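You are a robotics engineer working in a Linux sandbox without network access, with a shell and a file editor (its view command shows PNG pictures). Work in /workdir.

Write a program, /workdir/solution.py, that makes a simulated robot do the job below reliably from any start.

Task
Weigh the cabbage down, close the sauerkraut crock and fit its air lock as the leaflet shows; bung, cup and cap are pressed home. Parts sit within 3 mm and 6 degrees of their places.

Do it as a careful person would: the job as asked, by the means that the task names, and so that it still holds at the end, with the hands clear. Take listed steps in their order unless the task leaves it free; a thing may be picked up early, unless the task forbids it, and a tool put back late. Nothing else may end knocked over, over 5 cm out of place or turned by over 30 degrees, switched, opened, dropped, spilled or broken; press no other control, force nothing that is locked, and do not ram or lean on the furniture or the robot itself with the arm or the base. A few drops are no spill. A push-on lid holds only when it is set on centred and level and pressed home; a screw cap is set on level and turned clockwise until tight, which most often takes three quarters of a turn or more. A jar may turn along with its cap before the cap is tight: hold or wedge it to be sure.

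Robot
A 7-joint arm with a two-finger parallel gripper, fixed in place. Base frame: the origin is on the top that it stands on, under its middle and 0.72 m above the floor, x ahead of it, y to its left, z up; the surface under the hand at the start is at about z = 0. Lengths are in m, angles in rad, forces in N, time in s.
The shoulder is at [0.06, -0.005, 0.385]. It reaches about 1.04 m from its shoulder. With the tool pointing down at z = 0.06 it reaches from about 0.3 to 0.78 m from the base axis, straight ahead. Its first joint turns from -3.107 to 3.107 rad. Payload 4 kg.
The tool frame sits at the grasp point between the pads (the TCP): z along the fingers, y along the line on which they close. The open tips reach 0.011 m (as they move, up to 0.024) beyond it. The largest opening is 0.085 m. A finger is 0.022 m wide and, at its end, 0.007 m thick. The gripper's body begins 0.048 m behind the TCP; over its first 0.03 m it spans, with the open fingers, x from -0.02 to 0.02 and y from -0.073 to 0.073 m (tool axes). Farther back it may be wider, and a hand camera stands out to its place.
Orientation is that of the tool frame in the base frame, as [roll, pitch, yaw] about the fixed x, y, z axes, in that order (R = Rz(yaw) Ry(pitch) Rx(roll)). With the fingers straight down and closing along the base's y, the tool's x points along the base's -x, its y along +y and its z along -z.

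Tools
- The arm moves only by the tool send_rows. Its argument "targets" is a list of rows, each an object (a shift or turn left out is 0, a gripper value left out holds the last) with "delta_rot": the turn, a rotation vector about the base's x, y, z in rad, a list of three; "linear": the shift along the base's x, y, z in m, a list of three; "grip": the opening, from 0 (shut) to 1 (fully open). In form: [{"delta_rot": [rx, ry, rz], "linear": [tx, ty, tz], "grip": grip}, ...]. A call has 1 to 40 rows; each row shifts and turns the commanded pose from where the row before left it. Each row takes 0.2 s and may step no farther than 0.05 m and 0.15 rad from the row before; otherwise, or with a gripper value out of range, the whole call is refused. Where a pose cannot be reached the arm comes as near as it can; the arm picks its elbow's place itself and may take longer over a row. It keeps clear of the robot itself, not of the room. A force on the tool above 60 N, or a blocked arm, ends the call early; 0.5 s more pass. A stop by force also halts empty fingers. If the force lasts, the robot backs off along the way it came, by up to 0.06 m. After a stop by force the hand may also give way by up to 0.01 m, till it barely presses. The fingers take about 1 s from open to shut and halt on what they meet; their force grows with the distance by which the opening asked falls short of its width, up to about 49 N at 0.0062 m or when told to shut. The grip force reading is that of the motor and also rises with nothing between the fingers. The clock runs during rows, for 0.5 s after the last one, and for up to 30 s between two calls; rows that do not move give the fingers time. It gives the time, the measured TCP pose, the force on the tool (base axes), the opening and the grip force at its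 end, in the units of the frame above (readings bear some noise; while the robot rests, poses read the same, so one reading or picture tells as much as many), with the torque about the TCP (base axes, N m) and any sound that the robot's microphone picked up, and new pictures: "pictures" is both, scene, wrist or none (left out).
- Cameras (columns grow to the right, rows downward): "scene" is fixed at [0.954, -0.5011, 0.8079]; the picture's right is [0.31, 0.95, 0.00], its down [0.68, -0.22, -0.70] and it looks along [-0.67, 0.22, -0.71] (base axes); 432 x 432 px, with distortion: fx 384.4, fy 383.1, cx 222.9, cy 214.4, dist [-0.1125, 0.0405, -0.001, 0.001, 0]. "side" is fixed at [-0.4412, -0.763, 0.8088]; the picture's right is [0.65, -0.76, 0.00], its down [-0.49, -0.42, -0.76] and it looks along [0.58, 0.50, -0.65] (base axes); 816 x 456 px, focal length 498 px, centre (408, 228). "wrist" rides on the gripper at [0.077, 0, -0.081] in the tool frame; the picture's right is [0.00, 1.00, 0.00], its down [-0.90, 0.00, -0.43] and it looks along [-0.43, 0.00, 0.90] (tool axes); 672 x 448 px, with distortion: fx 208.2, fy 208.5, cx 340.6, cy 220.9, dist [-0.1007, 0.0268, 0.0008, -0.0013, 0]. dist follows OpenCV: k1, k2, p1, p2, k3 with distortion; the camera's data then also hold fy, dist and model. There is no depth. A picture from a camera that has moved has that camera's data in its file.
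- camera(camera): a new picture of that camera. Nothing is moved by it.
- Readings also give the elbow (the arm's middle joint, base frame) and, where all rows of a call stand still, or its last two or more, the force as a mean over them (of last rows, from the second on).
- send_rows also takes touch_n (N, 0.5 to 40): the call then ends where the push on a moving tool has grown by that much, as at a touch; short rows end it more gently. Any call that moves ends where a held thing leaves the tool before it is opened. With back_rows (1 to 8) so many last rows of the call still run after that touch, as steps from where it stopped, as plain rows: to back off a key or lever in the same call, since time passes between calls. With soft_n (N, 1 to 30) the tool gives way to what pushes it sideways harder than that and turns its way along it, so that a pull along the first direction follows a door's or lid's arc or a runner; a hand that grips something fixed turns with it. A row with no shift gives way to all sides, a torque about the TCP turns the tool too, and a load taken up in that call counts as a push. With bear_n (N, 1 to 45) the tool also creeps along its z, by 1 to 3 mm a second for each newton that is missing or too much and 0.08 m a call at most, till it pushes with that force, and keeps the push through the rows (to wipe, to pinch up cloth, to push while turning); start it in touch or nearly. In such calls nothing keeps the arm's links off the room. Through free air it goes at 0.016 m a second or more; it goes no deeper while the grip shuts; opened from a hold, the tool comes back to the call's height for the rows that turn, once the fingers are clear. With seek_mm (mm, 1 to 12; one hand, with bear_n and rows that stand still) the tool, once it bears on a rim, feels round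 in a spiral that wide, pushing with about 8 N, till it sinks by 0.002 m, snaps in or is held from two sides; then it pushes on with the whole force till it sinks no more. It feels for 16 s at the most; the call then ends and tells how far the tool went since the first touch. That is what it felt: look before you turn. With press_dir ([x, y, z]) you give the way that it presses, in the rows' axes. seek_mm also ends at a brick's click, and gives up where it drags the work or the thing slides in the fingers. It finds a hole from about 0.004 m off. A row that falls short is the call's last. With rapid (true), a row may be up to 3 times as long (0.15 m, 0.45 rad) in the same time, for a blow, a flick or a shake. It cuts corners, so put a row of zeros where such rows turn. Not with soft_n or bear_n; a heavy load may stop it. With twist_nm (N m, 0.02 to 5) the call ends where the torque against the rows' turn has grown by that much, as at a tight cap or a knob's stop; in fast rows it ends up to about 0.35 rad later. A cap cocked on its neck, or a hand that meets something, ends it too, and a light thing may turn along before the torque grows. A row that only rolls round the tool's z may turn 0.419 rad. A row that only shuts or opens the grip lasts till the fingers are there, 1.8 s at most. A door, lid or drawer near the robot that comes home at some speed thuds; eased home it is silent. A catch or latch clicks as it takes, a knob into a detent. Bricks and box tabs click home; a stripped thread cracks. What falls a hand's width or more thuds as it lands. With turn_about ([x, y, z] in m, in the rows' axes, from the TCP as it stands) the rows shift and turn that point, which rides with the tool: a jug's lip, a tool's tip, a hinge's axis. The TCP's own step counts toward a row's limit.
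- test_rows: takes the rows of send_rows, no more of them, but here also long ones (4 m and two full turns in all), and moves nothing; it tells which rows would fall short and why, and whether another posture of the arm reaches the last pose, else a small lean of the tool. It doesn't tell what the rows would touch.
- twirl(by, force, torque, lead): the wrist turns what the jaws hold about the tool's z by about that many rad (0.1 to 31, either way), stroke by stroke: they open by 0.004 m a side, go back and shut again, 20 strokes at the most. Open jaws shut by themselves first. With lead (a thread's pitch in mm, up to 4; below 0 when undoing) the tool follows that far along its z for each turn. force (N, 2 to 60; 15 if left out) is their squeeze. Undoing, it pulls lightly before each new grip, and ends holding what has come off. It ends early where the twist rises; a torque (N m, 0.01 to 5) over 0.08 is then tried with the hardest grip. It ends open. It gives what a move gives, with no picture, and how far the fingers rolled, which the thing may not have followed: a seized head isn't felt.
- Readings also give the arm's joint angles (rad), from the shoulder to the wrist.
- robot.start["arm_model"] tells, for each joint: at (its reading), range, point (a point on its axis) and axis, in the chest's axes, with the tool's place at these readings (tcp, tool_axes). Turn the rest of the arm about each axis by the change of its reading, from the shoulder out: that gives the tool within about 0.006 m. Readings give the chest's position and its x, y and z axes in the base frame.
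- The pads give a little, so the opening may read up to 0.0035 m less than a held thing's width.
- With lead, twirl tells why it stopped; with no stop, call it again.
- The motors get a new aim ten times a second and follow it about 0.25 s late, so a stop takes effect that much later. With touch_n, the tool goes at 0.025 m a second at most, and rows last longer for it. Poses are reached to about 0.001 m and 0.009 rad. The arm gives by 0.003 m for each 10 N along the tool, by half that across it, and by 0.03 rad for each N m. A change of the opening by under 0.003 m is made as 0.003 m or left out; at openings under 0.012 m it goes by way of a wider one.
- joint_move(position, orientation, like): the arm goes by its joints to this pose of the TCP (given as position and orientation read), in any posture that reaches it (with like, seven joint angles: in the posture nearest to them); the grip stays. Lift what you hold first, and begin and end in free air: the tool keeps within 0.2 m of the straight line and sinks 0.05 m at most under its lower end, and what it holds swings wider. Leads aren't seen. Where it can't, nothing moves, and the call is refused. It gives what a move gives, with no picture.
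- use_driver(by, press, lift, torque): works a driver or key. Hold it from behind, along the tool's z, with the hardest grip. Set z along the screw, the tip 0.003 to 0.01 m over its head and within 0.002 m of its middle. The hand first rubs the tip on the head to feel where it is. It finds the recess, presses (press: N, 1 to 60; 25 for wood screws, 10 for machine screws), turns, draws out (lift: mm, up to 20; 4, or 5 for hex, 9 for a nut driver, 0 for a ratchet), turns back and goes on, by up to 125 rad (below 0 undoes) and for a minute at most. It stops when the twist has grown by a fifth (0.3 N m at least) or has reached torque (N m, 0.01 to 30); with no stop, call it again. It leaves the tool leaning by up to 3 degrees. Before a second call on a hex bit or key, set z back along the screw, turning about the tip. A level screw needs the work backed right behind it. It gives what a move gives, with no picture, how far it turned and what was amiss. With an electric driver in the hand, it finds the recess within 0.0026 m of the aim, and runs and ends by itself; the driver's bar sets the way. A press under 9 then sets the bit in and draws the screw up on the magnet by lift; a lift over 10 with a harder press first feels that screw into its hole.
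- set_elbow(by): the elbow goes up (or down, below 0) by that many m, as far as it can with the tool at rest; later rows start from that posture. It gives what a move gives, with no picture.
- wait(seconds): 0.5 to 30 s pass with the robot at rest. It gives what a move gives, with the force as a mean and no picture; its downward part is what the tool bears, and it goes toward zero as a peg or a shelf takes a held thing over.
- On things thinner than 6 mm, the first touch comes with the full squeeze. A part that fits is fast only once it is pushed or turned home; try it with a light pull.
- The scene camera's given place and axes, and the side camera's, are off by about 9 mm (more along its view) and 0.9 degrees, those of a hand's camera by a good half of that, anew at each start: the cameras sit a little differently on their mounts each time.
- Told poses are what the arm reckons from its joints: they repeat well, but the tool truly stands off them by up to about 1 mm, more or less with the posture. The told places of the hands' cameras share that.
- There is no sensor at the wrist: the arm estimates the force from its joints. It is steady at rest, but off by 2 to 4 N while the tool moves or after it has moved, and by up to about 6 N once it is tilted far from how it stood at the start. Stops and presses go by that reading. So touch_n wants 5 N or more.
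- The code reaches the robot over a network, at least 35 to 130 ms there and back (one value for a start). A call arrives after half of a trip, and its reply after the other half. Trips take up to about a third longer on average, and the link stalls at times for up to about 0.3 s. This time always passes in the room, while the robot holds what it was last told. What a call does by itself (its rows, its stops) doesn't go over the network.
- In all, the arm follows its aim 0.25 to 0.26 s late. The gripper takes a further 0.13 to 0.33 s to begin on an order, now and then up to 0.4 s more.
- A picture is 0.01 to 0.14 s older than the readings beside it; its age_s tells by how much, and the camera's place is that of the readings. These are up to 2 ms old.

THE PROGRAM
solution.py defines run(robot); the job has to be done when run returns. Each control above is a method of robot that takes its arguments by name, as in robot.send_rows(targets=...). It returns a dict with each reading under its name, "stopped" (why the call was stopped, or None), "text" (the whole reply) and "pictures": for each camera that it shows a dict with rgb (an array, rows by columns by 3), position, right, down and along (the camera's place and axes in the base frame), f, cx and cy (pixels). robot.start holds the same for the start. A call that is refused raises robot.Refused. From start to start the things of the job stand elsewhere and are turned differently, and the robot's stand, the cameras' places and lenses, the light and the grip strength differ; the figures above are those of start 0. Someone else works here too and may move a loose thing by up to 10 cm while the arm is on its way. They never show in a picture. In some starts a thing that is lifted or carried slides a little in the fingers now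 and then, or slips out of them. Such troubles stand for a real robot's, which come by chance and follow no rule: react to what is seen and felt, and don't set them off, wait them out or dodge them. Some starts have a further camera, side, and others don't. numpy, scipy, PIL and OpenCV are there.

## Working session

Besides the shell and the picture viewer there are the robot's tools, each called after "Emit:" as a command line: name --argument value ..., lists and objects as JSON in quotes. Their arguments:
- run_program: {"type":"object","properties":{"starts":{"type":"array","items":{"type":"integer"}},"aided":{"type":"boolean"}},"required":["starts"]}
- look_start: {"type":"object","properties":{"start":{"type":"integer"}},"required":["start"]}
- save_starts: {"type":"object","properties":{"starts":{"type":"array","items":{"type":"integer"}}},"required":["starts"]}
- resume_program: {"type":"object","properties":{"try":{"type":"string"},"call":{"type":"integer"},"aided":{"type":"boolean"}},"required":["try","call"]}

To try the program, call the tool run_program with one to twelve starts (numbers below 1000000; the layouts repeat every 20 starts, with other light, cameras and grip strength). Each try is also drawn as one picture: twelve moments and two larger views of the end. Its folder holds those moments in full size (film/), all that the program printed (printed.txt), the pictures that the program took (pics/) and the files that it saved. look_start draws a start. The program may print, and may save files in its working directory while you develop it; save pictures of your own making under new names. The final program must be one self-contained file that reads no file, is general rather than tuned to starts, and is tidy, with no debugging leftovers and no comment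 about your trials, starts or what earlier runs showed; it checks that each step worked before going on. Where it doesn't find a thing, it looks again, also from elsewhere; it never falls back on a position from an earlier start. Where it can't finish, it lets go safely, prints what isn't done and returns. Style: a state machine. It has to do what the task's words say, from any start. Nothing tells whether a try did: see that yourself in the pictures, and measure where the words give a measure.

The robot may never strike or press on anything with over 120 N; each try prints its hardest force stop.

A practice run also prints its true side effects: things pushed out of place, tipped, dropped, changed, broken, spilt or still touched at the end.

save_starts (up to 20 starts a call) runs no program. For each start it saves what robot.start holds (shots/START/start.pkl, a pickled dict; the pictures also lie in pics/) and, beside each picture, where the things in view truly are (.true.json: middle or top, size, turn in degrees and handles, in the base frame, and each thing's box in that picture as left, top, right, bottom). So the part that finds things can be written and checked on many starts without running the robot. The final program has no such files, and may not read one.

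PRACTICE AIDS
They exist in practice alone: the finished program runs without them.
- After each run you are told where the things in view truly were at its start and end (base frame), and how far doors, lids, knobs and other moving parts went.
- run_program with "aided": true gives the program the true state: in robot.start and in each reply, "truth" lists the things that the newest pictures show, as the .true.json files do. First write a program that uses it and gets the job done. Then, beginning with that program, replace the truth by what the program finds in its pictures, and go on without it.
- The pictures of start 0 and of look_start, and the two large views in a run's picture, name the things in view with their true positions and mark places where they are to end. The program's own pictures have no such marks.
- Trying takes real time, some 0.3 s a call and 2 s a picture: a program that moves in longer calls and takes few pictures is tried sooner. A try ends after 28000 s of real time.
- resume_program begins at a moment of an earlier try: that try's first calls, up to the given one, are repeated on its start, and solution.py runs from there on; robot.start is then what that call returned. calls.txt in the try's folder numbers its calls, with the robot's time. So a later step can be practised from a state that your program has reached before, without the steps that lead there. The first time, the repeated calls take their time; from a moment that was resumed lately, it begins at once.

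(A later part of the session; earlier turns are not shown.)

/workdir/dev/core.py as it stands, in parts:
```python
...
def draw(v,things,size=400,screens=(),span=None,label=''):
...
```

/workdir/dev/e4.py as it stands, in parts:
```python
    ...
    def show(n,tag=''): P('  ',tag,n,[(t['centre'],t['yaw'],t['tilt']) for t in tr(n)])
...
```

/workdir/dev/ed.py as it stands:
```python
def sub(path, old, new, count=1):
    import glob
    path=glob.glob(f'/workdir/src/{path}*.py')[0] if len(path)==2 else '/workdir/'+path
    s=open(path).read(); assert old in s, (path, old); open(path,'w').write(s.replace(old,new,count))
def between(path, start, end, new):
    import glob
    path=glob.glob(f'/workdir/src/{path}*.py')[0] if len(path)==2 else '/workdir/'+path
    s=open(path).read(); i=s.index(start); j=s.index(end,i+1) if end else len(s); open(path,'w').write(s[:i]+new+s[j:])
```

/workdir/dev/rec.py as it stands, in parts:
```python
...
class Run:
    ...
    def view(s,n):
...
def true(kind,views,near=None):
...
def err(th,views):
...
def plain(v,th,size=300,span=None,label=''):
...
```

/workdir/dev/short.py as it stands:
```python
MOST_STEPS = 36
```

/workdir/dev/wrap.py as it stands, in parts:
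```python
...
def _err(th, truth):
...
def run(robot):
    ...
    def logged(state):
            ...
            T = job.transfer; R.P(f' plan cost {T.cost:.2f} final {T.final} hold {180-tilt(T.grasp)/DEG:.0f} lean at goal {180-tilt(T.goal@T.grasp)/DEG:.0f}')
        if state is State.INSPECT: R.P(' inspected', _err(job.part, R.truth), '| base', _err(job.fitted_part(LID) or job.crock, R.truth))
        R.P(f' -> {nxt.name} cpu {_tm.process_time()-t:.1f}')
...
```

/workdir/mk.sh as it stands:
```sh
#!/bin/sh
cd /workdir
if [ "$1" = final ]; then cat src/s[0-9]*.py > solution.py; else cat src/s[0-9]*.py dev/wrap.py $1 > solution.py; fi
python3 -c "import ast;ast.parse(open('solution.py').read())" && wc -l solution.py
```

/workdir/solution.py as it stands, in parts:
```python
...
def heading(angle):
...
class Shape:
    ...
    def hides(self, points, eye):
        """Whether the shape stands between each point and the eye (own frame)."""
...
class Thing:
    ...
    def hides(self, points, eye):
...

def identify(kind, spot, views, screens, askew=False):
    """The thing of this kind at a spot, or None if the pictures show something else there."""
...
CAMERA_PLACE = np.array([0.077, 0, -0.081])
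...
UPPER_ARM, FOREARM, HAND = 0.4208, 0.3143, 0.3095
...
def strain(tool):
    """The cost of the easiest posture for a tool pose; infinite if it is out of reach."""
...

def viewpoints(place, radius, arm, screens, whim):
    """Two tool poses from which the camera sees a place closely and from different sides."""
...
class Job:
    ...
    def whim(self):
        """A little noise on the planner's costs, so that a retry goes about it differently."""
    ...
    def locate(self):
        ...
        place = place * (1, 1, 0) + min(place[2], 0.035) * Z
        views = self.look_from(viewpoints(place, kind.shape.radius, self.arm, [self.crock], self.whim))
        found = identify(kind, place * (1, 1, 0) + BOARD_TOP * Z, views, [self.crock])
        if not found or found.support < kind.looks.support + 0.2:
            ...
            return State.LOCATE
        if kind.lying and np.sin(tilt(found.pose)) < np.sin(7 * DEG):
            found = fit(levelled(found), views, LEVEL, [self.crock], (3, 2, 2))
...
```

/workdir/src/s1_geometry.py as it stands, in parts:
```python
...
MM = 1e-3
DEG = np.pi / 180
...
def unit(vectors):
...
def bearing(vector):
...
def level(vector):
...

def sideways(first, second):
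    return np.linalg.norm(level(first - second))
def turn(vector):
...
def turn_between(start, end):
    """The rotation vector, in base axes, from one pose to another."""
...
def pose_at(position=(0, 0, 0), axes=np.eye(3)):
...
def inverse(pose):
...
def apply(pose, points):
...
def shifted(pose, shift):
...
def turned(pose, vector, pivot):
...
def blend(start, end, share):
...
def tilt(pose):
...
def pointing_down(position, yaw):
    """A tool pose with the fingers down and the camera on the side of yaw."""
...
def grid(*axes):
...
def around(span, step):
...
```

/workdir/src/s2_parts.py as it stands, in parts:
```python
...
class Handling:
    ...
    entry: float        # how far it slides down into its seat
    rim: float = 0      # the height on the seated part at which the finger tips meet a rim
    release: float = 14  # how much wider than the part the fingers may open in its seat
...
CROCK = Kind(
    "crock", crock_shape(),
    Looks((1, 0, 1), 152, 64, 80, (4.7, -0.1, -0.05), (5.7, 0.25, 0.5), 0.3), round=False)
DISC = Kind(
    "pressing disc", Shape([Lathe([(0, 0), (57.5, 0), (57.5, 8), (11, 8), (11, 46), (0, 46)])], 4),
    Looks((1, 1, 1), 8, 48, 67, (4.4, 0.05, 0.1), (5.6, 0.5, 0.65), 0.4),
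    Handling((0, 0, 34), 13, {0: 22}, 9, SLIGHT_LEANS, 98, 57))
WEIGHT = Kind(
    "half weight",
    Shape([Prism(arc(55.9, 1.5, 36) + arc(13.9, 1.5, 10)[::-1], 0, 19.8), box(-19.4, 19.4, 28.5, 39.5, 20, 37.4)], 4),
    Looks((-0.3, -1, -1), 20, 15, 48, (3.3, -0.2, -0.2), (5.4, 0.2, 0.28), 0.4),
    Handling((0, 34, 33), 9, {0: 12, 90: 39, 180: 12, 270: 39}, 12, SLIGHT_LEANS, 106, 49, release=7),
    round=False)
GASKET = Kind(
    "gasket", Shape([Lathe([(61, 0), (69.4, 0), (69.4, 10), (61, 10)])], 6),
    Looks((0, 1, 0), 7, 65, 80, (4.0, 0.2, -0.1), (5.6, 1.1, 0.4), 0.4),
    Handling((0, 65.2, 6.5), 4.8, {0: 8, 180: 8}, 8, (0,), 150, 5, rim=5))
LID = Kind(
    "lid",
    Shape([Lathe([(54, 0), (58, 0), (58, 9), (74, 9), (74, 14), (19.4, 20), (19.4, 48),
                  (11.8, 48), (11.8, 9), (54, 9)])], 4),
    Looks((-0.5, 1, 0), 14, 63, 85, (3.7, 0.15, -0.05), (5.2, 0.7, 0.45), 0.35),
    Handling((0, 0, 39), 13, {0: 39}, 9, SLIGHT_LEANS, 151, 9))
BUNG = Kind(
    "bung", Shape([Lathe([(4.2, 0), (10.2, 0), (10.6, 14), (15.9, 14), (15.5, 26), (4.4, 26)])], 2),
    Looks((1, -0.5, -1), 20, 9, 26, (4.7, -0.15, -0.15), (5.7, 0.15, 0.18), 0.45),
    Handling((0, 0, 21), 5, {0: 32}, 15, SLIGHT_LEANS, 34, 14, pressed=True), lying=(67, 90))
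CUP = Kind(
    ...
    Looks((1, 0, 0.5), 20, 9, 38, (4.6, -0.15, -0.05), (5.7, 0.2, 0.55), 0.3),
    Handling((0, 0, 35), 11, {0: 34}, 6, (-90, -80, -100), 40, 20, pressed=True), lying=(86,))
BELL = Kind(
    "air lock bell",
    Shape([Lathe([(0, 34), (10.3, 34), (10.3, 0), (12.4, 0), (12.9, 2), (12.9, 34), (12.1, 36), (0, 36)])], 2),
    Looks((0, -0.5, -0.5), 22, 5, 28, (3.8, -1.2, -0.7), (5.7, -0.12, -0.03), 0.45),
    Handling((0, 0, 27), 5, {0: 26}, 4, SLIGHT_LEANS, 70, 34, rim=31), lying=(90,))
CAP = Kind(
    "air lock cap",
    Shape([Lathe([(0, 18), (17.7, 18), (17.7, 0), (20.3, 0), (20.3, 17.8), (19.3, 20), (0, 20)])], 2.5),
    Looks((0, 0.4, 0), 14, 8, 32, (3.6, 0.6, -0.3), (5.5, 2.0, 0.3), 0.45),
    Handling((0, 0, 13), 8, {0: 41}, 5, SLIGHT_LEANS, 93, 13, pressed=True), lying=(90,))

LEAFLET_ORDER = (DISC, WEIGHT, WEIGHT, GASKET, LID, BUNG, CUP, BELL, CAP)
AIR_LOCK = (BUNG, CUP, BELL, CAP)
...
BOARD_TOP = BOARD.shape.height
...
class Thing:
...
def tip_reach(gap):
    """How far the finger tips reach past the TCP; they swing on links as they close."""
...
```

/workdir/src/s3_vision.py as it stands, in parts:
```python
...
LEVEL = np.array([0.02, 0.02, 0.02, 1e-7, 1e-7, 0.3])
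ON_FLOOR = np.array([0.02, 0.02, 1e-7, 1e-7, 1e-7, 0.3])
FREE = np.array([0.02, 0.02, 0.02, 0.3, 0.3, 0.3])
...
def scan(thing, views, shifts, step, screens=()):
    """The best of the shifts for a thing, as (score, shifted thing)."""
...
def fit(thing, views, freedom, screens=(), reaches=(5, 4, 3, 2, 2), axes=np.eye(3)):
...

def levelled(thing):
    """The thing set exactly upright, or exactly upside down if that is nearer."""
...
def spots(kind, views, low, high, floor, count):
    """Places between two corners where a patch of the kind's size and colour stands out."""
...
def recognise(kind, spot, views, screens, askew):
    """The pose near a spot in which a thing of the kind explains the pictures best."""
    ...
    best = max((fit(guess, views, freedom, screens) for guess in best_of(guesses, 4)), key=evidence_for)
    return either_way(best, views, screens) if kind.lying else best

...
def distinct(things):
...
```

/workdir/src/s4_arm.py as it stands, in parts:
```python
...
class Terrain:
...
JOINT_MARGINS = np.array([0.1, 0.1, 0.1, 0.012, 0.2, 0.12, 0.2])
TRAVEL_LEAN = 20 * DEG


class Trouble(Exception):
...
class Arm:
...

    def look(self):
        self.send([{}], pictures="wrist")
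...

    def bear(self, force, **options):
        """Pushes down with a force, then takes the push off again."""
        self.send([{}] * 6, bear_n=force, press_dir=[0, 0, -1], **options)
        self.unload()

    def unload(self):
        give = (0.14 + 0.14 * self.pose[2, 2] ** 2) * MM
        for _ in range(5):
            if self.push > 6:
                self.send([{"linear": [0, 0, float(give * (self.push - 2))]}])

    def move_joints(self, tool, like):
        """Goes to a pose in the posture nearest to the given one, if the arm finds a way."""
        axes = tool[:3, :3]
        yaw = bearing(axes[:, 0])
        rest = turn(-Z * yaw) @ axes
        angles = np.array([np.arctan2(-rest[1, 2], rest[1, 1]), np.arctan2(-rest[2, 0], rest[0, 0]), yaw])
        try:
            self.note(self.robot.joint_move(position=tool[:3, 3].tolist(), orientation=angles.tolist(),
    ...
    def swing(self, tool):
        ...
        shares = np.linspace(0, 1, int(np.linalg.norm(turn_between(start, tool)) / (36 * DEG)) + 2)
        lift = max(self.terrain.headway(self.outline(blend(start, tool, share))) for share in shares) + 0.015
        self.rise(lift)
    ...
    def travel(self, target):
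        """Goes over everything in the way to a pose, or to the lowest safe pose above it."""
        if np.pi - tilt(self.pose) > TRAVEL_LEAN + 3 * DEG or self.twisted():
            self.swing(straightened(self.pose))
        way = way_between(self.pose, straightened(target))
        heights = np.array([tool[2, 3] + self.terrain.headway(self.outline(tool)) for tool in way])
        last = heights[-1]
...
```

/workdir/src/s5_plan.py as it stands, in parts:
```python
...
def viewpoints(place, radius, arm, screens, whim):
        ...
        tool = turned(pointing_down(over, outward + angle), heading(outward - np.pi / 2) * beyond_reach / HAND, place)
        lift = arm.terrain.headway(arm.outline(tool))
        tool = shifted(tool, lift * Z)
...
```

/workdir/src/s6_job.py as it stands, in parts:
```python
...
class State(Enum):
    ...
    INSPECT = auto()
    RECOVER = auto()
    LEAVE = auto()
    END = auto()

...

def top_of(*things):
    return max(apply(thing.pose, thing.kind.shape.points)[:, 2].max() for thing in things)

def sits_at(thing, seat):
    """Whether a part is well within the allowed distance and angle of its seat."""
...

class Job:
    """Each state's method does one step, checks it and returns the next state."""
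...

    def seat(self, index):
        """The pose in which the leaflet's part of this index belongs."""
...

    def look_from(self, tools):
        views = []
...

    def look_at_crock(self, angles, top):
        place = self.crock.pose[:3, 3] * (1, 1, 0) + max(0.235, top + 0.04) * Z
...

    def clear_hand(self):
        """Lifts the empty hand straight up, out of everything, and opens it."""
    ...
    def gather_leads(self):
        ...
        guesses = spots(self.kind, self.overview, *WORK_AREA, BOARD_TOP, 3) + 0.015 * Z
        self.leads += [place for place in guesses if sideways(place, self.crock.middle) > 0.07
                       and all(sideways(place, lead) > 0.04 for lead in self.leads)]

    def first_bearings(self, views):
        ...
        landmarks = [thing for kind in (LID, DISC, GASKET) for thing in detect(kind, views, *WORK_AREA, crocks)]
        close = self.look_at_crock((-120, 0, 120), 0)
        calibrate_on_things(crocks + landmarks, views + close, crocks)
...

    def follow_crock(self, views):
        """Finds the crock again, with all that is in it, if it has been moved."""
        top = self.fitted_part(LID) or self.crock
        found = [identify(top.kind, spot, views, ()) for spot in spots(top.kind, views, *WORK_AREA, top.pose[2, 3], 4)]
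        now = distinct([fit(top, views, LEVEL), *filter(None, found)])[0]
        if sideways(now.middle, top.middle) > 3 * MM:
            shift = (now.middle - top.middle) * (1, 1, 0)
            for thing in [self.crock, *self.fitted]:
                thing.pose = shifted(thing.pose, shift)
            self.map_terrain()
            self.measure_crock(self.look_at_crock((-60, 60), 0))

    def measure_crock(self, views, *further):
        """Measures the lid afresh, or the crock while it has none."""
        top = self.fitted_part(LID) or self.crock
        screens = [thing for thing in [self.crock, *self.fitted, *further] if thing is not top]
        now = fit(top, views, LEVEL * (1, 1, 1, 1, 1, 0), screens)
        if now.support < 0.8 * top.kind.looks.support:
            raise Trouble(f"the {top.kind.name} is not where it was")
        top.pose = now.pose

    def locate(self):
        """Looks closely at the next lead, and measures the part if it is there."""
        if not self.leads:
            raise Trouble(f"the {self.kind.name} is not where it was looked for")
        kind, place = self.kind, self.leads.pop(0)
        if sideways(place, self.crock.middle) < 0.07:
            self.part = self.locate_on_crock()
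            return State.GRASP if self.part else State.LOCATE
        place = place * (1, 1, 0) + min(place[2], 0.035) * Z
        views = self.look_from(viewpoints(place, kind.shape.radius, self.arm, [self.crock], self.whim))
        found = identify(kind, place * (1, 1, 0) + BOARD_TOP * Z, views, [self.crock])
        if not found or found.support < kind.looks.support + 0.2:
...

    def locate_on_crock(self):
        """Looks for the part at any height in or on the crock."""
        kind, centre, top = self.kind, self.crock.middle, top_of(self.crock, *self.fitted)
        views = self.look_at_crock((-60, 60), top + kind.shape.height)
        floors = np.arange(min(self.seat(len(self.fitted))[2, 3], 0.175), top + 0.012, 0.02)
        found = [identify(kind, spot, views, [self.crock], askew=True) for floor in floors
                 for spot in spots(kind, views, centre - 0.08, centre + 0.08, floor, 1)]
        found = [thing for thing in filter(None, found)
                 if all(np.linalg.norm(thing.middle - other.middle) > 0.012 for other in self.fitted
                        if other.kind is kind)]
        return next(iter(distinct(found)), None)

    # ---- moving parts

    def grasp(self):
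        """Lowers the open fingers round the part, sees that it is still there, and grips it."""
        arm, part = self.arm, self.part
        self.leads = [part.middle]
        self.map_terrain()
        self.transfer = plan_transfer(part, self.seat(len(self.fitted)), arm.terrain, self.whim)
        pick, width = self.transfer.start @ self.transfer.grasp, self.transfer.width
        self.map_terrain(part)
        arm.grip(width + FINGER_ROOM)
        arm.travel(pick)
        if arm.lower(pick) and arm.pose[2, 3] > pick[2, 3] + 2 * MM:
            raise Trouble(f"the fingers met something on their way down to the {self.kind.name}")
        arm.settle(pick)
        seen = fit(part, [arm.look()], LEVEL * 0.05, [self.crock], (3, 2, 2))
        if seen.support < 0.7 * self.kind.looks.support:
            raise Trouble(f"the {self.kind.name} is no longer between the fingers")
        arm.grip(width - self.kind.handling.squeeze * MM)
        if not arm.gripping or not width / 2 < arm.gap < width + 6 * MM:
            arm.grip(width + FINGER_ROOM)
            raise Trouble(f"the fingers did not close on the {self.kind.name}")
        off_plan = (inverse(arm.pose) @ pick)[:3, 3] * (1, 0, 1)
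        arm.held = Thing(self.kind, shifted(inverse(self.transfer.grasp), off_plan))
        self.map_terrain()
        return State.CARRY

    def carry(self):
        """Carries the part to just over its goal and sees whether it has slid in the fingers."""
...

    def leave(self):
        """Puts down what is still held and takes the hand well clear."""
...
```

View /workdir/v/a.png

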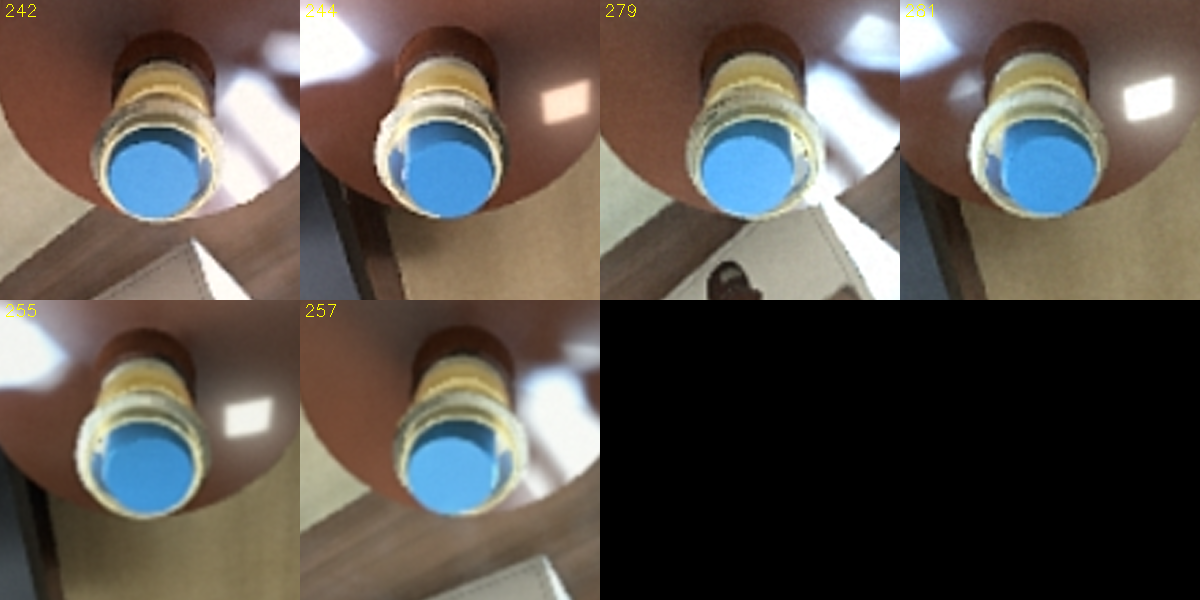

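```bash
cd /workdir && cp -r src src_ctx2 && cat > /tmp/e.py <<'E'
import sys; sys.path.insert(0,'/workdir/dev')
from ed import *
sub('s3','def levelled(thing):','''def track(thing, views, freedom, screens):
    """The thing fitted afresh, where it was or a little to one side."""
    step = 1.5 * MM
    shifts = grid(around(15 * MM, step), around(15 * MM, step), [0]).reshape(-1, 3)
    guesses = thing, scan(thing, views, shifts, step, screens)[1]
    return max((fit(guess, views, freedom, screens, (3, 3, 2, 2)) for guess in guesses), key=evidence_for)


def levelled(thing):''')
between('s4','    def bear(self','    def move_joints','''    def bear(self, force, **options):
        """Pushes down with a force, then takes the push off again."""
        self.send([{}] * 6, bear_n=min(force, MOST_BEARING), press_dir=[0, 0, -1], **options)
        if force > MOST_BEARING:
            self.spring(force)
        self.unload()

    def spring(self, force):
        """Changes the downward push to a force by way of the arm's own give."""
        give = (0.14 + 0.14 * self.pose[2, 2] ** 2) * MM
        self.send([{"linear": [0, 0, float(give * (self.push - force))]}])

    def unload(self):
        for _ in range(5):
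            if self.push > 6:
                self.spring(2)

''')
sub('s4','TRAVEL_LEAN = 20 * DEG\n','TRAVEL_LEAN = 20 * DEG\nMOST_BEARING = 45\n')
sub('s4','''        if np.pi - tilt(self.pose) > TRAVEL_LEAN + 3''','''        if self.headway(self.pose) > 0.015:
            self.rise(self.headway(self.pose))
        if np.pi - tilt(self.pose) > TRAVEL_LEAN + 3''')
sub('s4','''    def look(self):''','''    def headway(self, tool):
        return self.terrain.headway(self.outline(tool))

    def look(self):''')
sub('s4','self.terrain.headway(self.outline(blend(start, tool, share)))','self.headway(blend(start, tool, share))')
sub('s4','tool[2, 3] + self.terrain.headway(self.outline(tool))','tool[2, 3] + self.headway(tool)')
sub('s5','arm.terrain.headway(arm.outline(tool))','arm.headway(tool)')
sub('s2','''    rim: float = 0 ''','''    slack: float        # how far above its seat it may be let go
    rim: float = 0 ''')
sub('s2','98, 57)','98, 57, 9)'); sub('s2','106, 49,','106, 49, 9,'); sub('s2','150, 5,','150, 5, 5,'); sub('s2','151, 9)','151, 9, 3)')
sub('s2','34, 14, p','34, 14, 6, p'); sub('s2','40, 20, p','40, 20, 6, p'); sub('s2','70, 34, r','70, 34, 7, r'); sub('s2','93, 13, p','93, 13, 5, p')

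between('s6','def sideways','def top_of','')
between('s6','def sits_at','class Job','')
sub('s6','    RECOVER = auto()\n','    RECOVER = auto()\n    REALIGN = auto()\n')
between('s6','    def seat(self','    def look_from','''    def seat(self):
        """The pose in which the next part belongs."""
        base = self.fitted_part(LID) if self.kind in AIR_LOCK else self.crock
        axes, other_half = self.crock.pose[:3, :3], self.fitted_part(WEIGHT)
        if axes[:, 1] @ (-other_half.pose[:3, 1] if other_half else Y) < 0:
            axes = turn(Z * np.pi) @ axes
        return pose_at(base.pose[:3, 3] + self.kind.handling.seat * MM * Z, axes)

    def is_seated(self, part):
        """Whether a part is in its seat; a first attempt is held to tighter bounds than the task's."""
        seat, points = Thing(part.kind, self.seat()), part.kind.shape.points
        height = np.abs(apply(part.pose, points) - apply(seat.pose, points))[:, 2].max()
        angle = tilt(part.pose) if part.kind.round else np.linalg.norm(turn_between(seat.pose, part.pose))
        bound = min(2.2 + 0.4 * self.setbacks, 3) * MM
        return sideways(part.middle, seat.middle) < bound and height < bound + 1.3 * MM and angle < 5 * DEG

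    def on_crock(self, place):
        return sideways(place, self.crock.middle) < 0.075

''')
between('s6','    def look_at_crock','    def clear_hand','''    def look_at_crock(self, top=0.0, angles=(-60, 60)):
        place = level(self.crock.middle) + max(0.235, top + 0.04) * Z
        outward = bearing(place - SHOULDER)
        if wrapped(bearing(self.arm.pose[:3, 0]) - outward) > 0:
            angles = angles[::-1]
        return self.look_from(pointing_down(place, outward + angle * DEG) for angle in angles)

    def tool_at_goal(self):
        return self.transfer.goal @ inverse(self.arm.held.pose)

    def short_of_rim(self, tool):
        """A tool pose at the seat, raised if the finger tips would meet the rim round it."""
        tips = apply(tool, hand_points(round(self.transfer.width / MM)))[:, 2].min()
        return shifted(tool, max(0, self.seat()[2, 3] + self.kind.handling.rim * MM - tips) * Z)

''')
sub('s6','if sideways(place, self.crock.middle) > 0.07\n','if not self.on_crock(place)\n')
sub('s6','self.look_at_crock((-120, 0, 120), 0)','self.look_at_crock(angles=(-120, 0, 120))')
between('s6','    def follow_crock','    def locate(self','''    def follow_crock(self, views):
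        """Finds the crock again, with all that is in it, if it has been moved."""
        top = self.fitted_part(LID) or self.crock
        found = [identify(top.kind, spot, views, ()) for spot in spots(top.kind, views, *WORK_AREA, top.pose[2, 3], 4)]
        now = distinct([fit(top, views, LEVEL), *filter(None, found)])[0]
        if sideways(now.middle, top.middle) > 3 * MM:
            spin = 0 if top.kind.round else wrapped(2 * turn_between(top.pose, now.pose)[2]) / 2
            pivot, shift = top.middle, level(now.middle - top.middle)
            for thing in [self.crock, *self.fitted]:
                thing.pose = shifted(turned(thing.pose, spin * Z, pivot), shift)
            self.map_terrain()
            self.measure_crock(self.look_at_crock(top_of(self.crock, *self.fitted) + self.kind.shape.height))

    def measure_crock(self, views, *further):
        """Measures the lid and the crock afresh, with what they carry; tells whether both were seen."""
        for base in filter(None, (self.fitted_part(LID), self.crock)):
            screens = [thing for thing in [self.crock, *self.fitted, *further] if thing is not base]
            now = track(base, views, LEVEL if base.kind is LID else ON_FLOOR, screens)
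            if now.support < base.kind.looks.support + 0.1:
                return False
            riders = AIR_LOCK if base.kind is LID else (DISC, WEIGHT, GASKET)
            move = now.pose @ inverse(base.pose)
            for thing in [base, *(thing for thing in self.fitted if thing.kind in riders)]:
                thing.pose = move @ thing.pose
        return True

''')
sub('s6','''        if sideways(place, self.crock.middle) < 0.07:
            self.part = self.locate_on_crock()
            return State.GRASP if self.part else State.LOCATE
        place = place * (1, 1, 0) +''','''        if self.on_crock(place):
            return self.locate_on_crock()
        place = level(place) +''')
sub('s6','place * (1, 1, 0) + BOARD_TOP','level(place) + BOARD_TOP')
between('s6','    def locate_on_crock','    def leave','''    def locate_on_crock(self):
        """Looks for the part at any height in or on the crock."""
        kind, centre, top = self.kind, self.crock.middle, top_of(self.crock, *self.fitted)
        views, screens = self.look_at_crock(top + kind.shape.height), [self.crock, *self.fitted]
        floors = np.arange(min(self.seat()[2, 3], 0.175), top + 0.012, 0.02)
        places = [spot for floor in floors for spot in spots(kind, views, centre - 0.08, centre + 0.08, floor, 1)]
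        places.append(apply(self.seat(), level(kind.shape.middle)))
        found = distinct(filter(None, (identify(kind, place, views, screens, askew=True) for place in places)))
        if not found:
            return State.LOCATE
        self.part = found[0]
        self.measure_crock(views, self.part)
        self.map_terrain(self.part)
        return self.after_placing() if self.is_seated(self.part) else State.GRASP

    # ---- moving parts

    def grasp(self):
        """Lowers the open fingers round the part, sees that it is still there, and grips it."""
        arm, part = self.arm, self.part
        self.leads = [part.middle]
        self.map_terrain()
        self.transfer = plan_transfer(part, self.seat(), arm.terrain, self.whim)
        pick, width = self.transfer.start @ self.transfer.grasp, self.transfer.width
        stop = self.short_of_rim(pick) if self.on_crock(part.middle) else pick
        self.map_terrain(part)
        arm.grip(width + FINGER_ROOM)
        arm.travel(stop)
        if arm.lower(stop) and arm.pose[2, 3] > stop[2, 3] + 2 * MM:
            raise Trouble(f"the fingers met something on their way down to the {self.kind.name}")
        arm.settle(stop)
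        seen = fit(part, [arm.look()], LEVEL * 0.05, [self.crock, *self.fitted], (3, 2, 2))
        if seen.support < 0.7 * self.kind.looks.support:
            raise Trouble(f"the {self.kind.name} is no longer between the fingers")
        arm.grip(width - self.kind.handling.squeeze * MM)
        if not arm.gripping or not width / 2 < arm.gap < width + 6 * MM:
            arm.grip(width + FINGER_ROOM)
            raise Trouble(f"the fingers did not close on the {self.kind.name}")
        off_plan = (inverse(arm.pose) @ pick)[:3, 3] * (1, 0, 1)
        arm.held = Thing(self.kind, shifted(inverse(self.transfer.grasp), off_plan))
        self.map_terrain()
        away = level(part.middle - self.crock.middle)
        under_handles = CROCK.shape.radius + self.kind.shape.radius + 5 * MM - np.linalg.norm(away)
        if under_handles > 0 and not self.on_crock(part.middle):
            arm.follow([shifted(arm.pose, under_handles * unit(away) + 0.05 * Z)], 0.015)
        return State.CARRY

    def carry(self):
        """Carries the part to just over its goal and sees whether it has slid in the fingers."""
        arm = self.arm
        arm.travel(self.tool_at_goal())
        expected = Thing(self.kind, arm.pose @ arm.held.pose)
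        seen = find_in_fingers(expected, arm.look())
        recognised = seen.support > 0.7 * self.kind.looks.support
        if recognised:
            arm.held.pose = inverse(arm.pose) @ seen.pose
        askew = np.linalg.norm(turn_between(expected.pose, seen.pose)) > 10 * DEG
        if askew if recognised else self.transfer.final:
            raise Trouble(f"the {self.kind.name} does not sit right in the fingers")
        if seen.pose is not expected.pose:
            arm.follow([shifted(self.tool_at_goal(), arm.headway(self.tool_at_goal()) * Z)])
        return State.INSERT if self.transfer.final else State.SET_DOWN

    def set_down(self):
        """Rests the part on the board, to take a new hold of it."""
        if not self.arm.land(self.tool_at_goal(), 20 * MM):
            raise Trouble(f"the {self.kind.name} did not meet the board")
        self.let_go()
        return State.REALIGN if self.setbacks else State.LOCATE

    def insert(self):
        """Lowers the part into its seat, and feels for the opening if it lands on a rim."""
        arm, handling, home = self.arm, self.kind.handling, self.tool_at_goal()
        if self.kind is LID:
            home = shifted(home, level(self.fitted_part(GASKET).middle - self.crock.middle))
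        entrance, end = shifted(home, (handling.entry + 5) * MM * Z), self.short_of_rim(home)
        highest = end[2, 3] + handling.slack * MM
        arm.snapped = False
        if arm.lower(entrance):
            raise Trouble(f"the {self.kind.name} met something above its seat")
        arm.settle(entrance)
        if not arm.land(end, 6 * MM):
            raise Trouble(f"the {self.kind.name} did not meet its seat")
        if self.kind is LID:
            self.bed_lid()
        elif arm.pose[2, 3] > highest:
            arm.bear(10, seek_mm=4)
            arm.lower(shifted(arm.pose, (end[2, 3] - 6 * MM - arm.pose[2, 3]) * Z), 2 * MM)
        if arm.pose[2, 3] > highest and not arm.snapped:
            raise Trouble(f"the {self.kind.name} does not go into its seat")
        if handling.pressed and not arm.snapped:
            arm.bear(14)
        self.let_go()
        return self.after_placing()

    def bed_lid(self):
        """Pushes the held lid into the gasket and slides both to the middle of the crock."""
        arm = self.arm
        arm.bear(12)
        offset = level((self.tool_at_goal() - arm.pose)[:3, 3])
        if np.linalg.norm(offset) > 1 * MM:
            arm.follow([shifted(arm.pose, offset)], 1 * MM)
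            arm.bear(12)

    def after_placing(self):
        return State.PRESS if self.kind.handling.pressed and not self.arm.snapped else State.INSPECT

    def press(self):
        """Presses on the part's top with the closed finger tips, harder and harder, until it is home."""
        arm = self.arm
        height = self.seat()[2, 3] + self.kind.shape.height + tip_reach(0)
        tool = pointing_down(level(self.part.middle) + height * Z, bearing(self.part.middle - SHOULDER))
        arm.grip(0)
        arm.travel(tool)
        if not arm.land(tool, 8 * MM) or arm.pose[2, 3] > height + 8 * MM:
            raise Trouble(f"the finger tips did not find the {self.kind.name} in its seat")
        for force in (25, 35, 45, 53):
            arm.bear(force)
            if arm.snapped:
                break
        if not arm.snapped and (arm.pose[2, 3] > height + 2 * MM or not self.setbacks):
            raise Trouble(f"the {self.kind.name} did not snap home")
        self.clear_hand()
        return State.INSPECT

    def inspect(self):
        """Looks at the crock from two sides and checks that the part sits in its place."""
        kind, views, screens = self.kind, self.look_at_crock(top_of(self.part)), [self.crock, *self.fitted]
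        self.part = max((fit(guess, views, FREE, screens) for guess in (Thing(kind, self.seat()), self.part)),
                        key=evidence_for)
        if not self.measure_crock(views, self.part):
            self.leads = []
            raise Trouble("the crock is not where it was")
        if kind.handling.pressed and self.arm.snapped:
            self.part = Thing(kind, self.seat())
        elif self.part.support < 0.7 * kind.looks.support:
            raise Trouble(f"the {kind.name} is not where it was put")
        elif not self.is_seated(self.part):
            print(f"inspect: the {kind.name} is off its place")
            self.setbacks += 1
            return State.GRASP
        self.fitted.append(levelled(self.part))
        self.map_terrain()
        self.steps = self.setbacks = 0
        self.arm.snapped = False
        if len(self.fitted) == len(LEAFLET_ORDER):
            return State.LEAVE
        self.gather_leads()
        return State.LOCATE

    # ---- when something has gone wrong, and at the end

    def recover(self):
        """Puts a held part back on the board, or clears the hand and looks for the part again."""
        arm = self.arm
        arm.unload()
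        if arm.held:
            arm.rise(arm.headway(arm.pose))
            self.transfer.goal, self.transfer.final = plan_rest(arm, self.whim), False
            return State.CARRY
        if arm.lost:
            self.leads, arm.lost = [arm.lost.middle], None
        self.clear_hand()
        return State.LOCATE if self.leads else State.SURVEY

    def realign(self):
        """Measures the crock again before a new attempt, and searches for it if it has gone."""
        return State.LOCATE if self.measure_crock(self.look_at_crock()) else State.SURVEY

''')
sub('dev/wrap.py',"'| base', _err(job.fitted_part(LID) or job.crock, R.truth))","'\\n  base', _err(job.crock, R.truth), '|', _err(job.fitted_part(LID), R.truth) if job.fitted_part(LID) else '')")
E
python3 /tmp/e.py && ./mk.sh dev/short.py && cd dev && cat > t7.py <<'E'
from rec import *
R=Run('007_start2'); L=[]
for ns in ((297,299),(324,)):
    V=[R.view(n) for n in ns]; b=true(BELL,V); print(ns,[t for t in V[0].truth if 'bell' in t['name']])
    if b is None: continue
    f=recognise(BELL,level(b.middle)+BOARD_TOP*Z,V,(),False); print(err(f,V))
    o=fit(Thing(BELL,turned(f.pose,f.pose[:3,0]*np.pi,f.middle)),V,FREE); print(' other',err(o,V))
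    for v in V: L+=[plain(v,f,200),draw(v,[f],200),draw(v,[o],200)]
for name in ('007_start0','007_start4','007_start7','007_start9','006_start3'):
    R=Run(name)
    for k in (BELL,CAP,BUNG):
      for V in R.views('LOCATE.*'+k.name)[-1:]:
        b=true(k,V); f=recognise(k,level(b.middle)+BOARD_TOP*Z,V,(),False)
        o=fit(Thing(k,turned(f.pose,f.pose[:3,0]*np.pi,f.middle)),V,FREE); print(name,k.name,err(f,V),' other',err(o,V))
        if k is BELL:
          for v in V[:1]: L+=[plain(v,f,200),draw(v,[f],200),draw(v,[o],200)]
show.grid(L,6)
E
python3 t7.py
```

```text
1692 solution.py
(297, 299) [{'name': 'air lock bell', 'centre': [0.399, -0.321, 0.03], 'size': [0.026, 0.026, 0.036], 'yaw': -127.0, 'tilt': 0, 'foot_top_z': [0.012, 0.048]}]
[ 0.4  0.5 -0.2] s0.87 e304 T0/0
 other [ 0.5  0.5 -0.5] s0.55 e179 T179/0
(324,) [{'name': 'air lock bell', 'centre': [0.378, -0.318, 0.024], 'size': [0.026, 0.026, 0.036], 'yaw': -46.0, 'tilt': 88, 'foot_top_z': [0.007, 0.042]}]
[ 0.3  0.6 -0.4] s0.80 e165 T87/88
 other [ 0.4  0.7 -0.5] s0.82 e161 T93/88
007_start0 air lock bell [0.5 1.  1. ] s0.84 e234 T1/0  other [0.5 1.1 0.7] s0.53 e136 T179/0
007_start0 air lock cap [-0.2  0.5  1.2] s0.88 e394 T1/0  other [-0.3  0.5 -0.1] s0.35 e31 T176/0
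007_start0 bung [-0.3  1.1  0.9] s0.86 e365 T1/0  other [-0.5  1.1  3.3] s0.31 e-13 T174/0
007_start4 air lock bell [0.1 0.3 0.1] s0.90 e295 T0/0  other [ 0.1  0.3 -0.3] s0.56 e177 T179/0
007_start4 air lock cap [-0.2 -0.   1.7] s0.85 e318 T29/28  other [-0.7 -0.1  1.5] s0.40 e83 T150/28
007_start4 bung [-0.3  0.  -0.2] s0.86 e362 T1/0  other [-0.3  0.3  1.3] s0.34 e20 T178/0
007_start7 air lock bell [0.2 0.3 0.3] s0.91 e338 T0/0  other [ 0.2  0.3 -0.1] s0.56 e192 T180/0
007_start7 air lock cap [-0.5  0.3  0.1] s0.87 e428 T1/0  other [-0.5  0.3 -1.9] s0.39 e77 T179/0
007_start7 bung [-0.1  0.8  0.7] s0.76 e299 T67/67  other [0.3 1.2 0.8] s0.27 e-36 T111/67
007_start9 air lock bell [-0.2 -0.2 -0.4] s0.85 e287 T1/0  other [-0.2 -0.1 -0.7] s0.51 e146 T179/0
007_start9 air lock cap [-0.3  0.5 -1.5] s0.81 e353 T1/0  other [ 0.2  0.8 -2.2] s0.33 e7 T178/0
007_start9 bung [ 0.1  0.5 -1.5] s0.80 e336 T1/0  other [ 0.2  0.5 -0.7] s0.35 e22 T178/0
006_start3 air lock bell [1.1 0.4 0.2] s0.88 e321 T0/0  other [ 1.1  0.4 -0.3] s0.48 e135 T179/0
006_start3 air lock cap [0.2 0.7 0.2] s0.87 e448 T1/0  other [ 0.2  0.9 -1.3] s0.32 e-6 T175/0
006_start3 bung [ 0.7  0.9 -0.5] s0.78 e356 T1/0  other [1.1 1.1 0.4] s0.31 e-18 T177/0
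```

View /workdir/v/a.png

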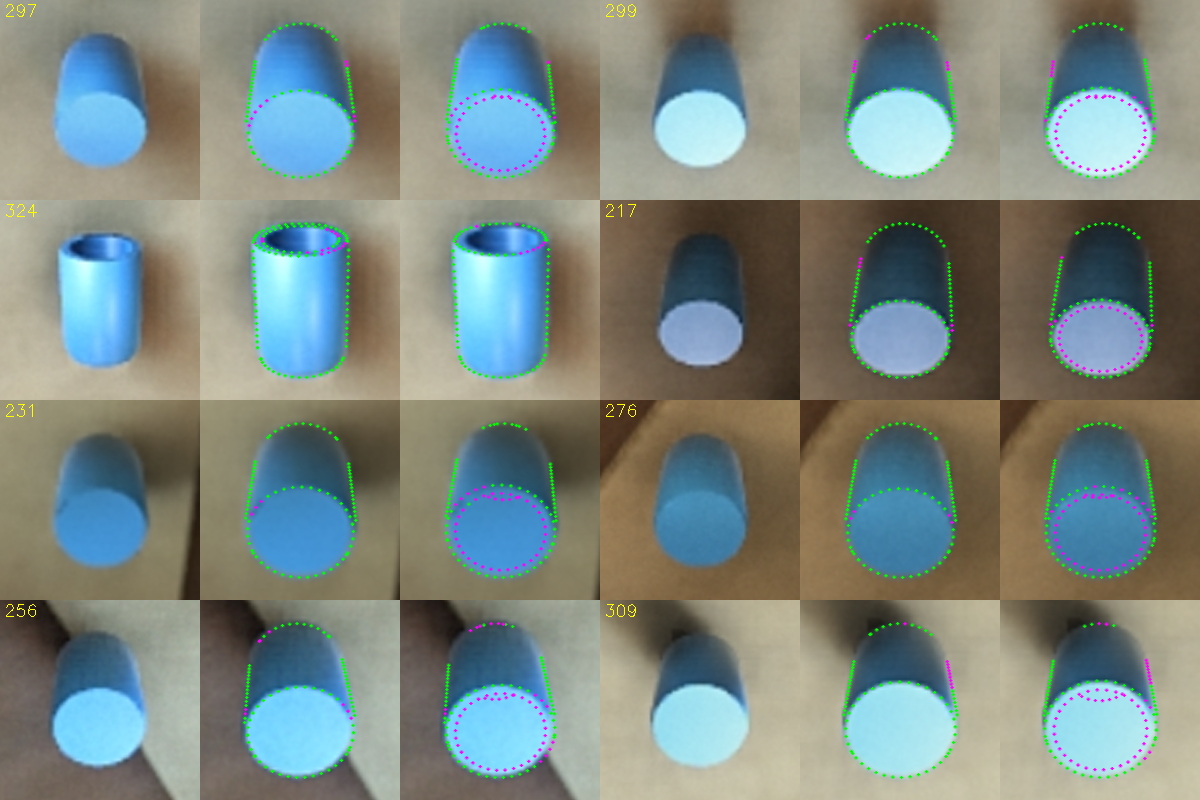

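```bash
cd /workdir && cat > /tmp/e.py <<'E'
import sys; sys.path.insert(0,'/workdir/dev')
from ed import *
between('s3','    return either_way(best','def identify','''    return both_ways(best, views, screens)[0] if kind.lying else best


def both_ways(thing, views, screens):
    """The thing fitted as it is and turned end for end, the likelier first."""
    other_way = Thing(thing.kind, turned(thing.pose, thing.pose[:3, 0] * np.pi, thing.middle))
    return sorted((fit(guess, views, FREE, screens) for guess in (thing, other_way)), key=evidence_for)[::-1]


''')
between('s5','def viewpoints',None,'''def vantages(place, radius, arm, screens, whim):
    """The (cost, tool pose) of the ways to look closely at a place."""
    ring = place + radius * np.array([heading(angle * DEG) for angle in range(0, 360, 30)])
    outward = bearing(place - SHOULDER)
    beyond_reach = max(0, sideways(place, SHOULDER) - 0.69)
    for angle, back in itertools.product(around(150 * DEG, 30 * DEG), (0, 0.03, 0.06)):
        over = place + (0.05 + 0.3 * radius) * Z + back * heading(outward + angle)
        tool = turned(pointing_down(over, outward + angle), heading(outward - np.pi / 2) * beyond_reach / HAND, place)
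        lift = arm.headway(tool)
        tool = shifted(tool, lift * Z)
        hidden = sum(screen.hides(ring, apply(tool, CAMERA_PLACE)).mean() for screen in screens)
        yield 10 * (lift + back) + 4 * hidden + strain(tool) + whim(), tool


def from_two_sides(options, start):
    """The two vantages, about a third of a turn apart, that cost least."""
    def apart(first, second):
        return abs(turn_between(first, second)[2])

    pairs = [(cost + other_cost + 0.05 * apart(start, first), first, second)
             for (cost, first), (other_cost, second) in itertools.permutations(options, 2)
             if 100 * DEG < apart(first, second) < 140 * DEG]
    return min(pairs, key=lambda pair: pair[0])[1:]


def end_on(options, thing):
    """The vantage that best shows one end of a thing."""
    def merit(option):
        return 8 * abs(unit(apply(option[1], CAMERA_PLACE) - thing.middle) @ thing.pose[:3, 2]) - option[0]

    return max(options, key=merit)[1]


''')
sub('s6','''        views = self.look_from(viewpoints(place, kind.shape.radius, self.arm, [self.crock], self.whim))
''','''        options = list(vantages(place, kind.shape.radius, self.arm, [self.crock], self.whim))
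        views = self.look_from(from_two_sides(options, self.arm.pose))
''')
sub('s6','''        if kind.lying and np.sin(tilt''','''        if kind.lying and both_ways(found, views, [self.crock])[1].evidence > 0.75 * found.evidence:
            views += self.look_from([end_on(options, found)])
            found = both_ways(found, views, [self.crock])[0]
        if kind.lying and np.sin(tilt''')
E
python3 /tmp/e.py && ./mk.sh dev/short.py && python3 -m pyflakes solution.py 2>&1 | head
```

```text
1710 solution.py
python3.13: No module named pyflakes
```

Emit:
run_program --starts '[1,11,17,19]' --aided true

```text
start 1: the program ran to its end; ended at 618 s after 295 calls; force stops 0; side effects: none; picture: runs/008_start1/film.png
truly, at the start (base frame, m): sauerkraut crock middle [0.167, -0.224, 0.09], turned 2.0 degrees; pressing disc middle [-0.016, -0.285, 0.035], turned 2.0 degrees; half weight middle [0.211, -0.429, 0.031], turned 155.0 degrees; half weight middle [-0.01, -0.442, 0.031], turned 90.0 degrees; rubber gasket middle [0.428, -0.253, 0.017], turned 95.0 degrees; crock lid middle [-0.178, -0.281, 0.036], turned 2.0 degrees; air lock bell middle [0.194, -0.345, 0.03], turned -154.0 degrees; rubber bung middle [0.105, -0.341, 0.025], turned -55.0 degrees; air lock cup middle [0.571, -0.404, 0.03], turned -35.0 degrees; air lock cap middle [0.469, -0.424, 0.022], turned 126.0 degrees; crock board middle [0.17, -0.299, 0.017], turned 2.0 degrees
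truly, at the end (base frame, m): sauerkraut crock middle [0.167, -0.224, 0.09], turned 2.0 degrees; pressing disc middle [0.167, -0.224, 0.133], turned 48.0 degrees; half weight middle [0.169, -0.253, 0.137], turned -178.0 degrees; half weight middle [0.167, -0.195, 0.137], turned 2.0 degrees; rubber gasket middle [0.166, -0.225, 0.167], turned 74.0 degrees; crock lid middle [0.165, -0.223, 0.187], turned 91.0 degrees; air lock bell middle [0.166, -0.224, 0.252], turned -136.0 degrees; rubber bung middle [0.165, -0.223, 0.21], turned -23.0 degrees; air lock cup middle [0.165, -0.223, 0.235], turned -73.0 degrees; air lock cap middle [0.165, -0.223, 0.266], turned 113.0 degrees; crock board middle [0.17, -0.299, 0.017], turned 2.0 degrees
truly, parts that move: microwave timer dial turns from 0 (shut) to 300 (open) degrees: 0 at the start, 0 to 0 on the way, 0 at the end; microwave power dial turns from 0 (shut) to 180 (open) degrees: 180 at the start, 180 to 180 on the way, 180 at the end; radio volume knob turns from 0 (shut) to 270 (open) degrees: 0 at the start, 0 to 0 on the way, 0 at the end
The crock is closed and its air lock is fitted.

start 11: the program ran to its end; ended at 829 s after 408 calls; force stops 0; side effects: none; picture: runs/008_start11/film.png
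truly, at the start (base frame, m): sauerkraut crock middle [0.151, -0.235, 0.09], turned 0.0 degrees; pressing disc middle [-0.034, -0.289, 0.035], turned 0.0 degrees; half weight middle [0.111, -0.392, 0.031], turned 123.0 degrees; half weight middle [-0.049, -0.436, 0.031], turned -76.0 degrees; rubber gasket middle [0.356, -0.296, 0.017], turned 0.0 degrees; crock lid middle [-0.196, -0.278, 0.036], turned 0.0 degrees; air lock bell middle [0.618, -0.314, 0.012], turned 88.0 degrees; rubber bung middle [0.529, -0.446, 0.025], turned 28.0 degrees; air lock cup middle [0.31, -0.162, 0.03], turned -40.0 degrees; air lock cap middle [0.36, -0.455, 0.022], turned 140.0 degrees; crock board middle [0.151, -0.31, 0.017], turned 0.0 degrees
truly, at the end (base frame, m): sauerkraut crock middle [0.151, -0.235, 0.09], turned 0.0 degrees; pressing disc middle [0.151, -0.235, 0.133], turned 30.0 degrees; half weight middle [0.151, -0.205, 0.137], turned -1.0 degrees; half weight middle [0.15, -0.264, 0.137], turned 179.0 degrees; rubber gasket middle [0.152, -0.233, 0.167], turned -20.0 degrees; crock lid middle [0.153, -0.232, 0.187], turned 74.0 degrees; air lock bell middle [0.152, -0.231, 0.252], turned -176.0 degrees; rubber bung middle [0.153, -0.232, 0.21], turned -6.0 degrees; air lock cup middle [0.153, -0.232, 0.235], turned 120.0 degrees; air lock cap middle [0.153, -0.232, 0.266], turned 125.0 degrees; crock board middle [0.151, -0.31, 0.017], turned 0.0 degrees
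truly, parts that move: microwave timer dial turns from 0 (shut) to 300 (open) degrees: 0 at the start, 0 to 0 on the way, 0 at the end; microwave power dial turns from 0 (shut) to 180 (open) degrees: 180 at the start, 180 to 180 on the way, 180 at the end; radio tuning knob turns from 0 (shut) to 270 (open) degrees: 0 at the start, 0 to 0 on the way, 0 at the end; radio volume knob turns from 0 (shut) to 270 (open) degrees: 0 at the start, 0 to 0 on the way, 0 at the end
insert: the air lock cup did not meet its seat
The crock is closed and its air lock is fitted.

start 17: the program ran to its end; ended at 647 s after 313 calls; force stops 0; side effects: none; picture: runs/008_start17/film.png
truly, at the start (base frame, m): sauerkraut crock middle [0.163, -0.224, 0.09], turned -2.0 degrees; pressing disc middle [-0.023, -0.275, 0.035], turned -2.0 degrees; half weight middle [-0.001, -0.439, 0.031], turned 174.0 degrees; half weight middle [-0.113, -0.421, 0.031], turned -105.0 degrees; rubber gasket middle [0.414, -0.306, 0.017], turned 95.0 degrees; crock lid middle [-0.185, -0.26, 0.036], turned -2.0 degrees; air lock bell middle [0.252, -0.395, 0.03], turned -34.0 degrees; rubber bung middle [0.637, -0.383, 0.013], turned 112.0 degrees; air lock cup middle [0.382, -0.426, 0.03], turned 75.0 degrees; air lock cap middle [0.564, -0.317, 0.022], turned 178.0 degrees; crock board middle [0.161, -0.299, 0.017], turned -2.0 degrees
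truly, at the end (base frame, m): sauerkraut crock middle [0.163, -0.225, 0.09], turned -2.0 degrees; pressing disc middle [0.163, -0.225, 0.133], turned 43.0 degrees; half weight middle [0.163, -0.254, 0.137], turned 179.0 degrees; half weight middle [0.164, -0.196, 0.137], turned -1.0 degrees; rubber gasket middle [0.164, -0.224, 0.167], turned 77.0 degrees; crock lid middle [0.164, -0.225, 0.187], turned 72.0 degrees; air lock bell middle [0.164, -0.224, 0.252], turned -35.0 degrees; rubber bung middle [0.164, -0.225, 0.21], turned 51.0 degrees; air lock cup middle [0.164, -0.225, 0.235], turned -63.0 degrees; air lock cap middle [0.164, -0.225, 0.266], turned 151.0 degrees; crock board middle [0.161, -0.3, 0.017], turned -2.0 degrees
truly, parts that move: microwave power dial turns from 0 (shut) to 180 (open) degrees: 180 at the start, 180 to 180 on the way, 180 at the end; microwave timer dial turns from 0 (shut) to 300 (open) degrees: 0 at the start, 0 to 0 on the way, 0 at the end; radio volume knob turns from 0 (shut) to 270 (open) degrees: 0 at the start, 0 to 0 on the way, 0 at the end; radio tuning knob turns from 0 (shut) to 270 (open) degrees: 0 at the start, 0 to 0 on the way, 0 at the end
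The crock is closed and its air lock is fitted.

start 19: the program ran to its end; ended at 581 s after 296 calls; force stops 0; side effects: none; picture: runs/008_start19/film.png
truly, at the start (base frame, m): sauerkraut crock middle [0.191, -0.227, 0.09], turned 2.0 degrees; pressing disc middle [0.008, -0.288, 0.035], turned 2.0 degrees; half weight middle [0.192, -0.41, 0.031], turned 154.0 degrees; half weight middle [-0.125, -0.433, 0.031], turned -3.0 degrees; rubber gasket middle [0.398, -0.28, 0.017], turned 2.0 degrees; crock lid middle [-0.154, -0.284, 0.036], turned 2.0 degrees; air lock bell middle [0.499, -0.373, 0.03], turned -11.0 degrees; rubber bung middle [0.078, -0.424, 0.025], turned -150.0 degrees; air lock cup middle [0.533, -0.298, 0.03], turned -40.0 degrees; air lock cap middle [0.557, -0.413, 0.022], turned -16.0 degrees; crock leaflet middle [0.429, 0.046, 0.133], turned 3.0 degrees
truly, at the end (base frame, m): sauerkraut crock middle [0.191, -0.228, 0.09], turned 2.0 degrees; pressing disc middle [0.191, -0.226, 0.133], turned 93.0 degrees; half weight middle [0.191, -0.255, 0.137], turned -178.0 degrees; half weight middle [0.19, -0.198, 0.137], turned 1.0 degrees; rubber gasket middle [0.192, -0.227, 0.167], turned -11.0 degrees; crock lid middle [0.192, -0.229, 0.187], turned 64.0 degrees; air lock bell middle [0.193, -0.229, 0.252], turned -26.0 degrees; rubber bung middle [0.192, -0.229, 0.21], turned -119.0 degrees; air lock cup middle [0.192, -0.229, 0.235], turned -73.0 degrees; air lock cap middle [0.192, -0.229, 0.266], turned -29.0 degrees; crock board middle [0.193, -0.302, 0.017], turned 2.0 degrees
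truly, parts that move: microwave power dial turns from 0 (shut) to 180 (open) degrees: 180 at the start, 180 to 180 on the way, 180 at the end; microwave timer dial turns from 0 (shut) to 300 (open) degrees: 0 at the start, 0 to 0 on the way, 0 at the end; radio volume knob turns from 0 (shut) to 270 (open) degrees: 0 at the start, 0 to 0 on the way, 0 at the end; radio tuning knob turns from 0 (shut) to 270 (open) degrees: 0 at the start, 0 to 0 on the way, 0 at the end
The crock is closed and its air lock is fitted.
```

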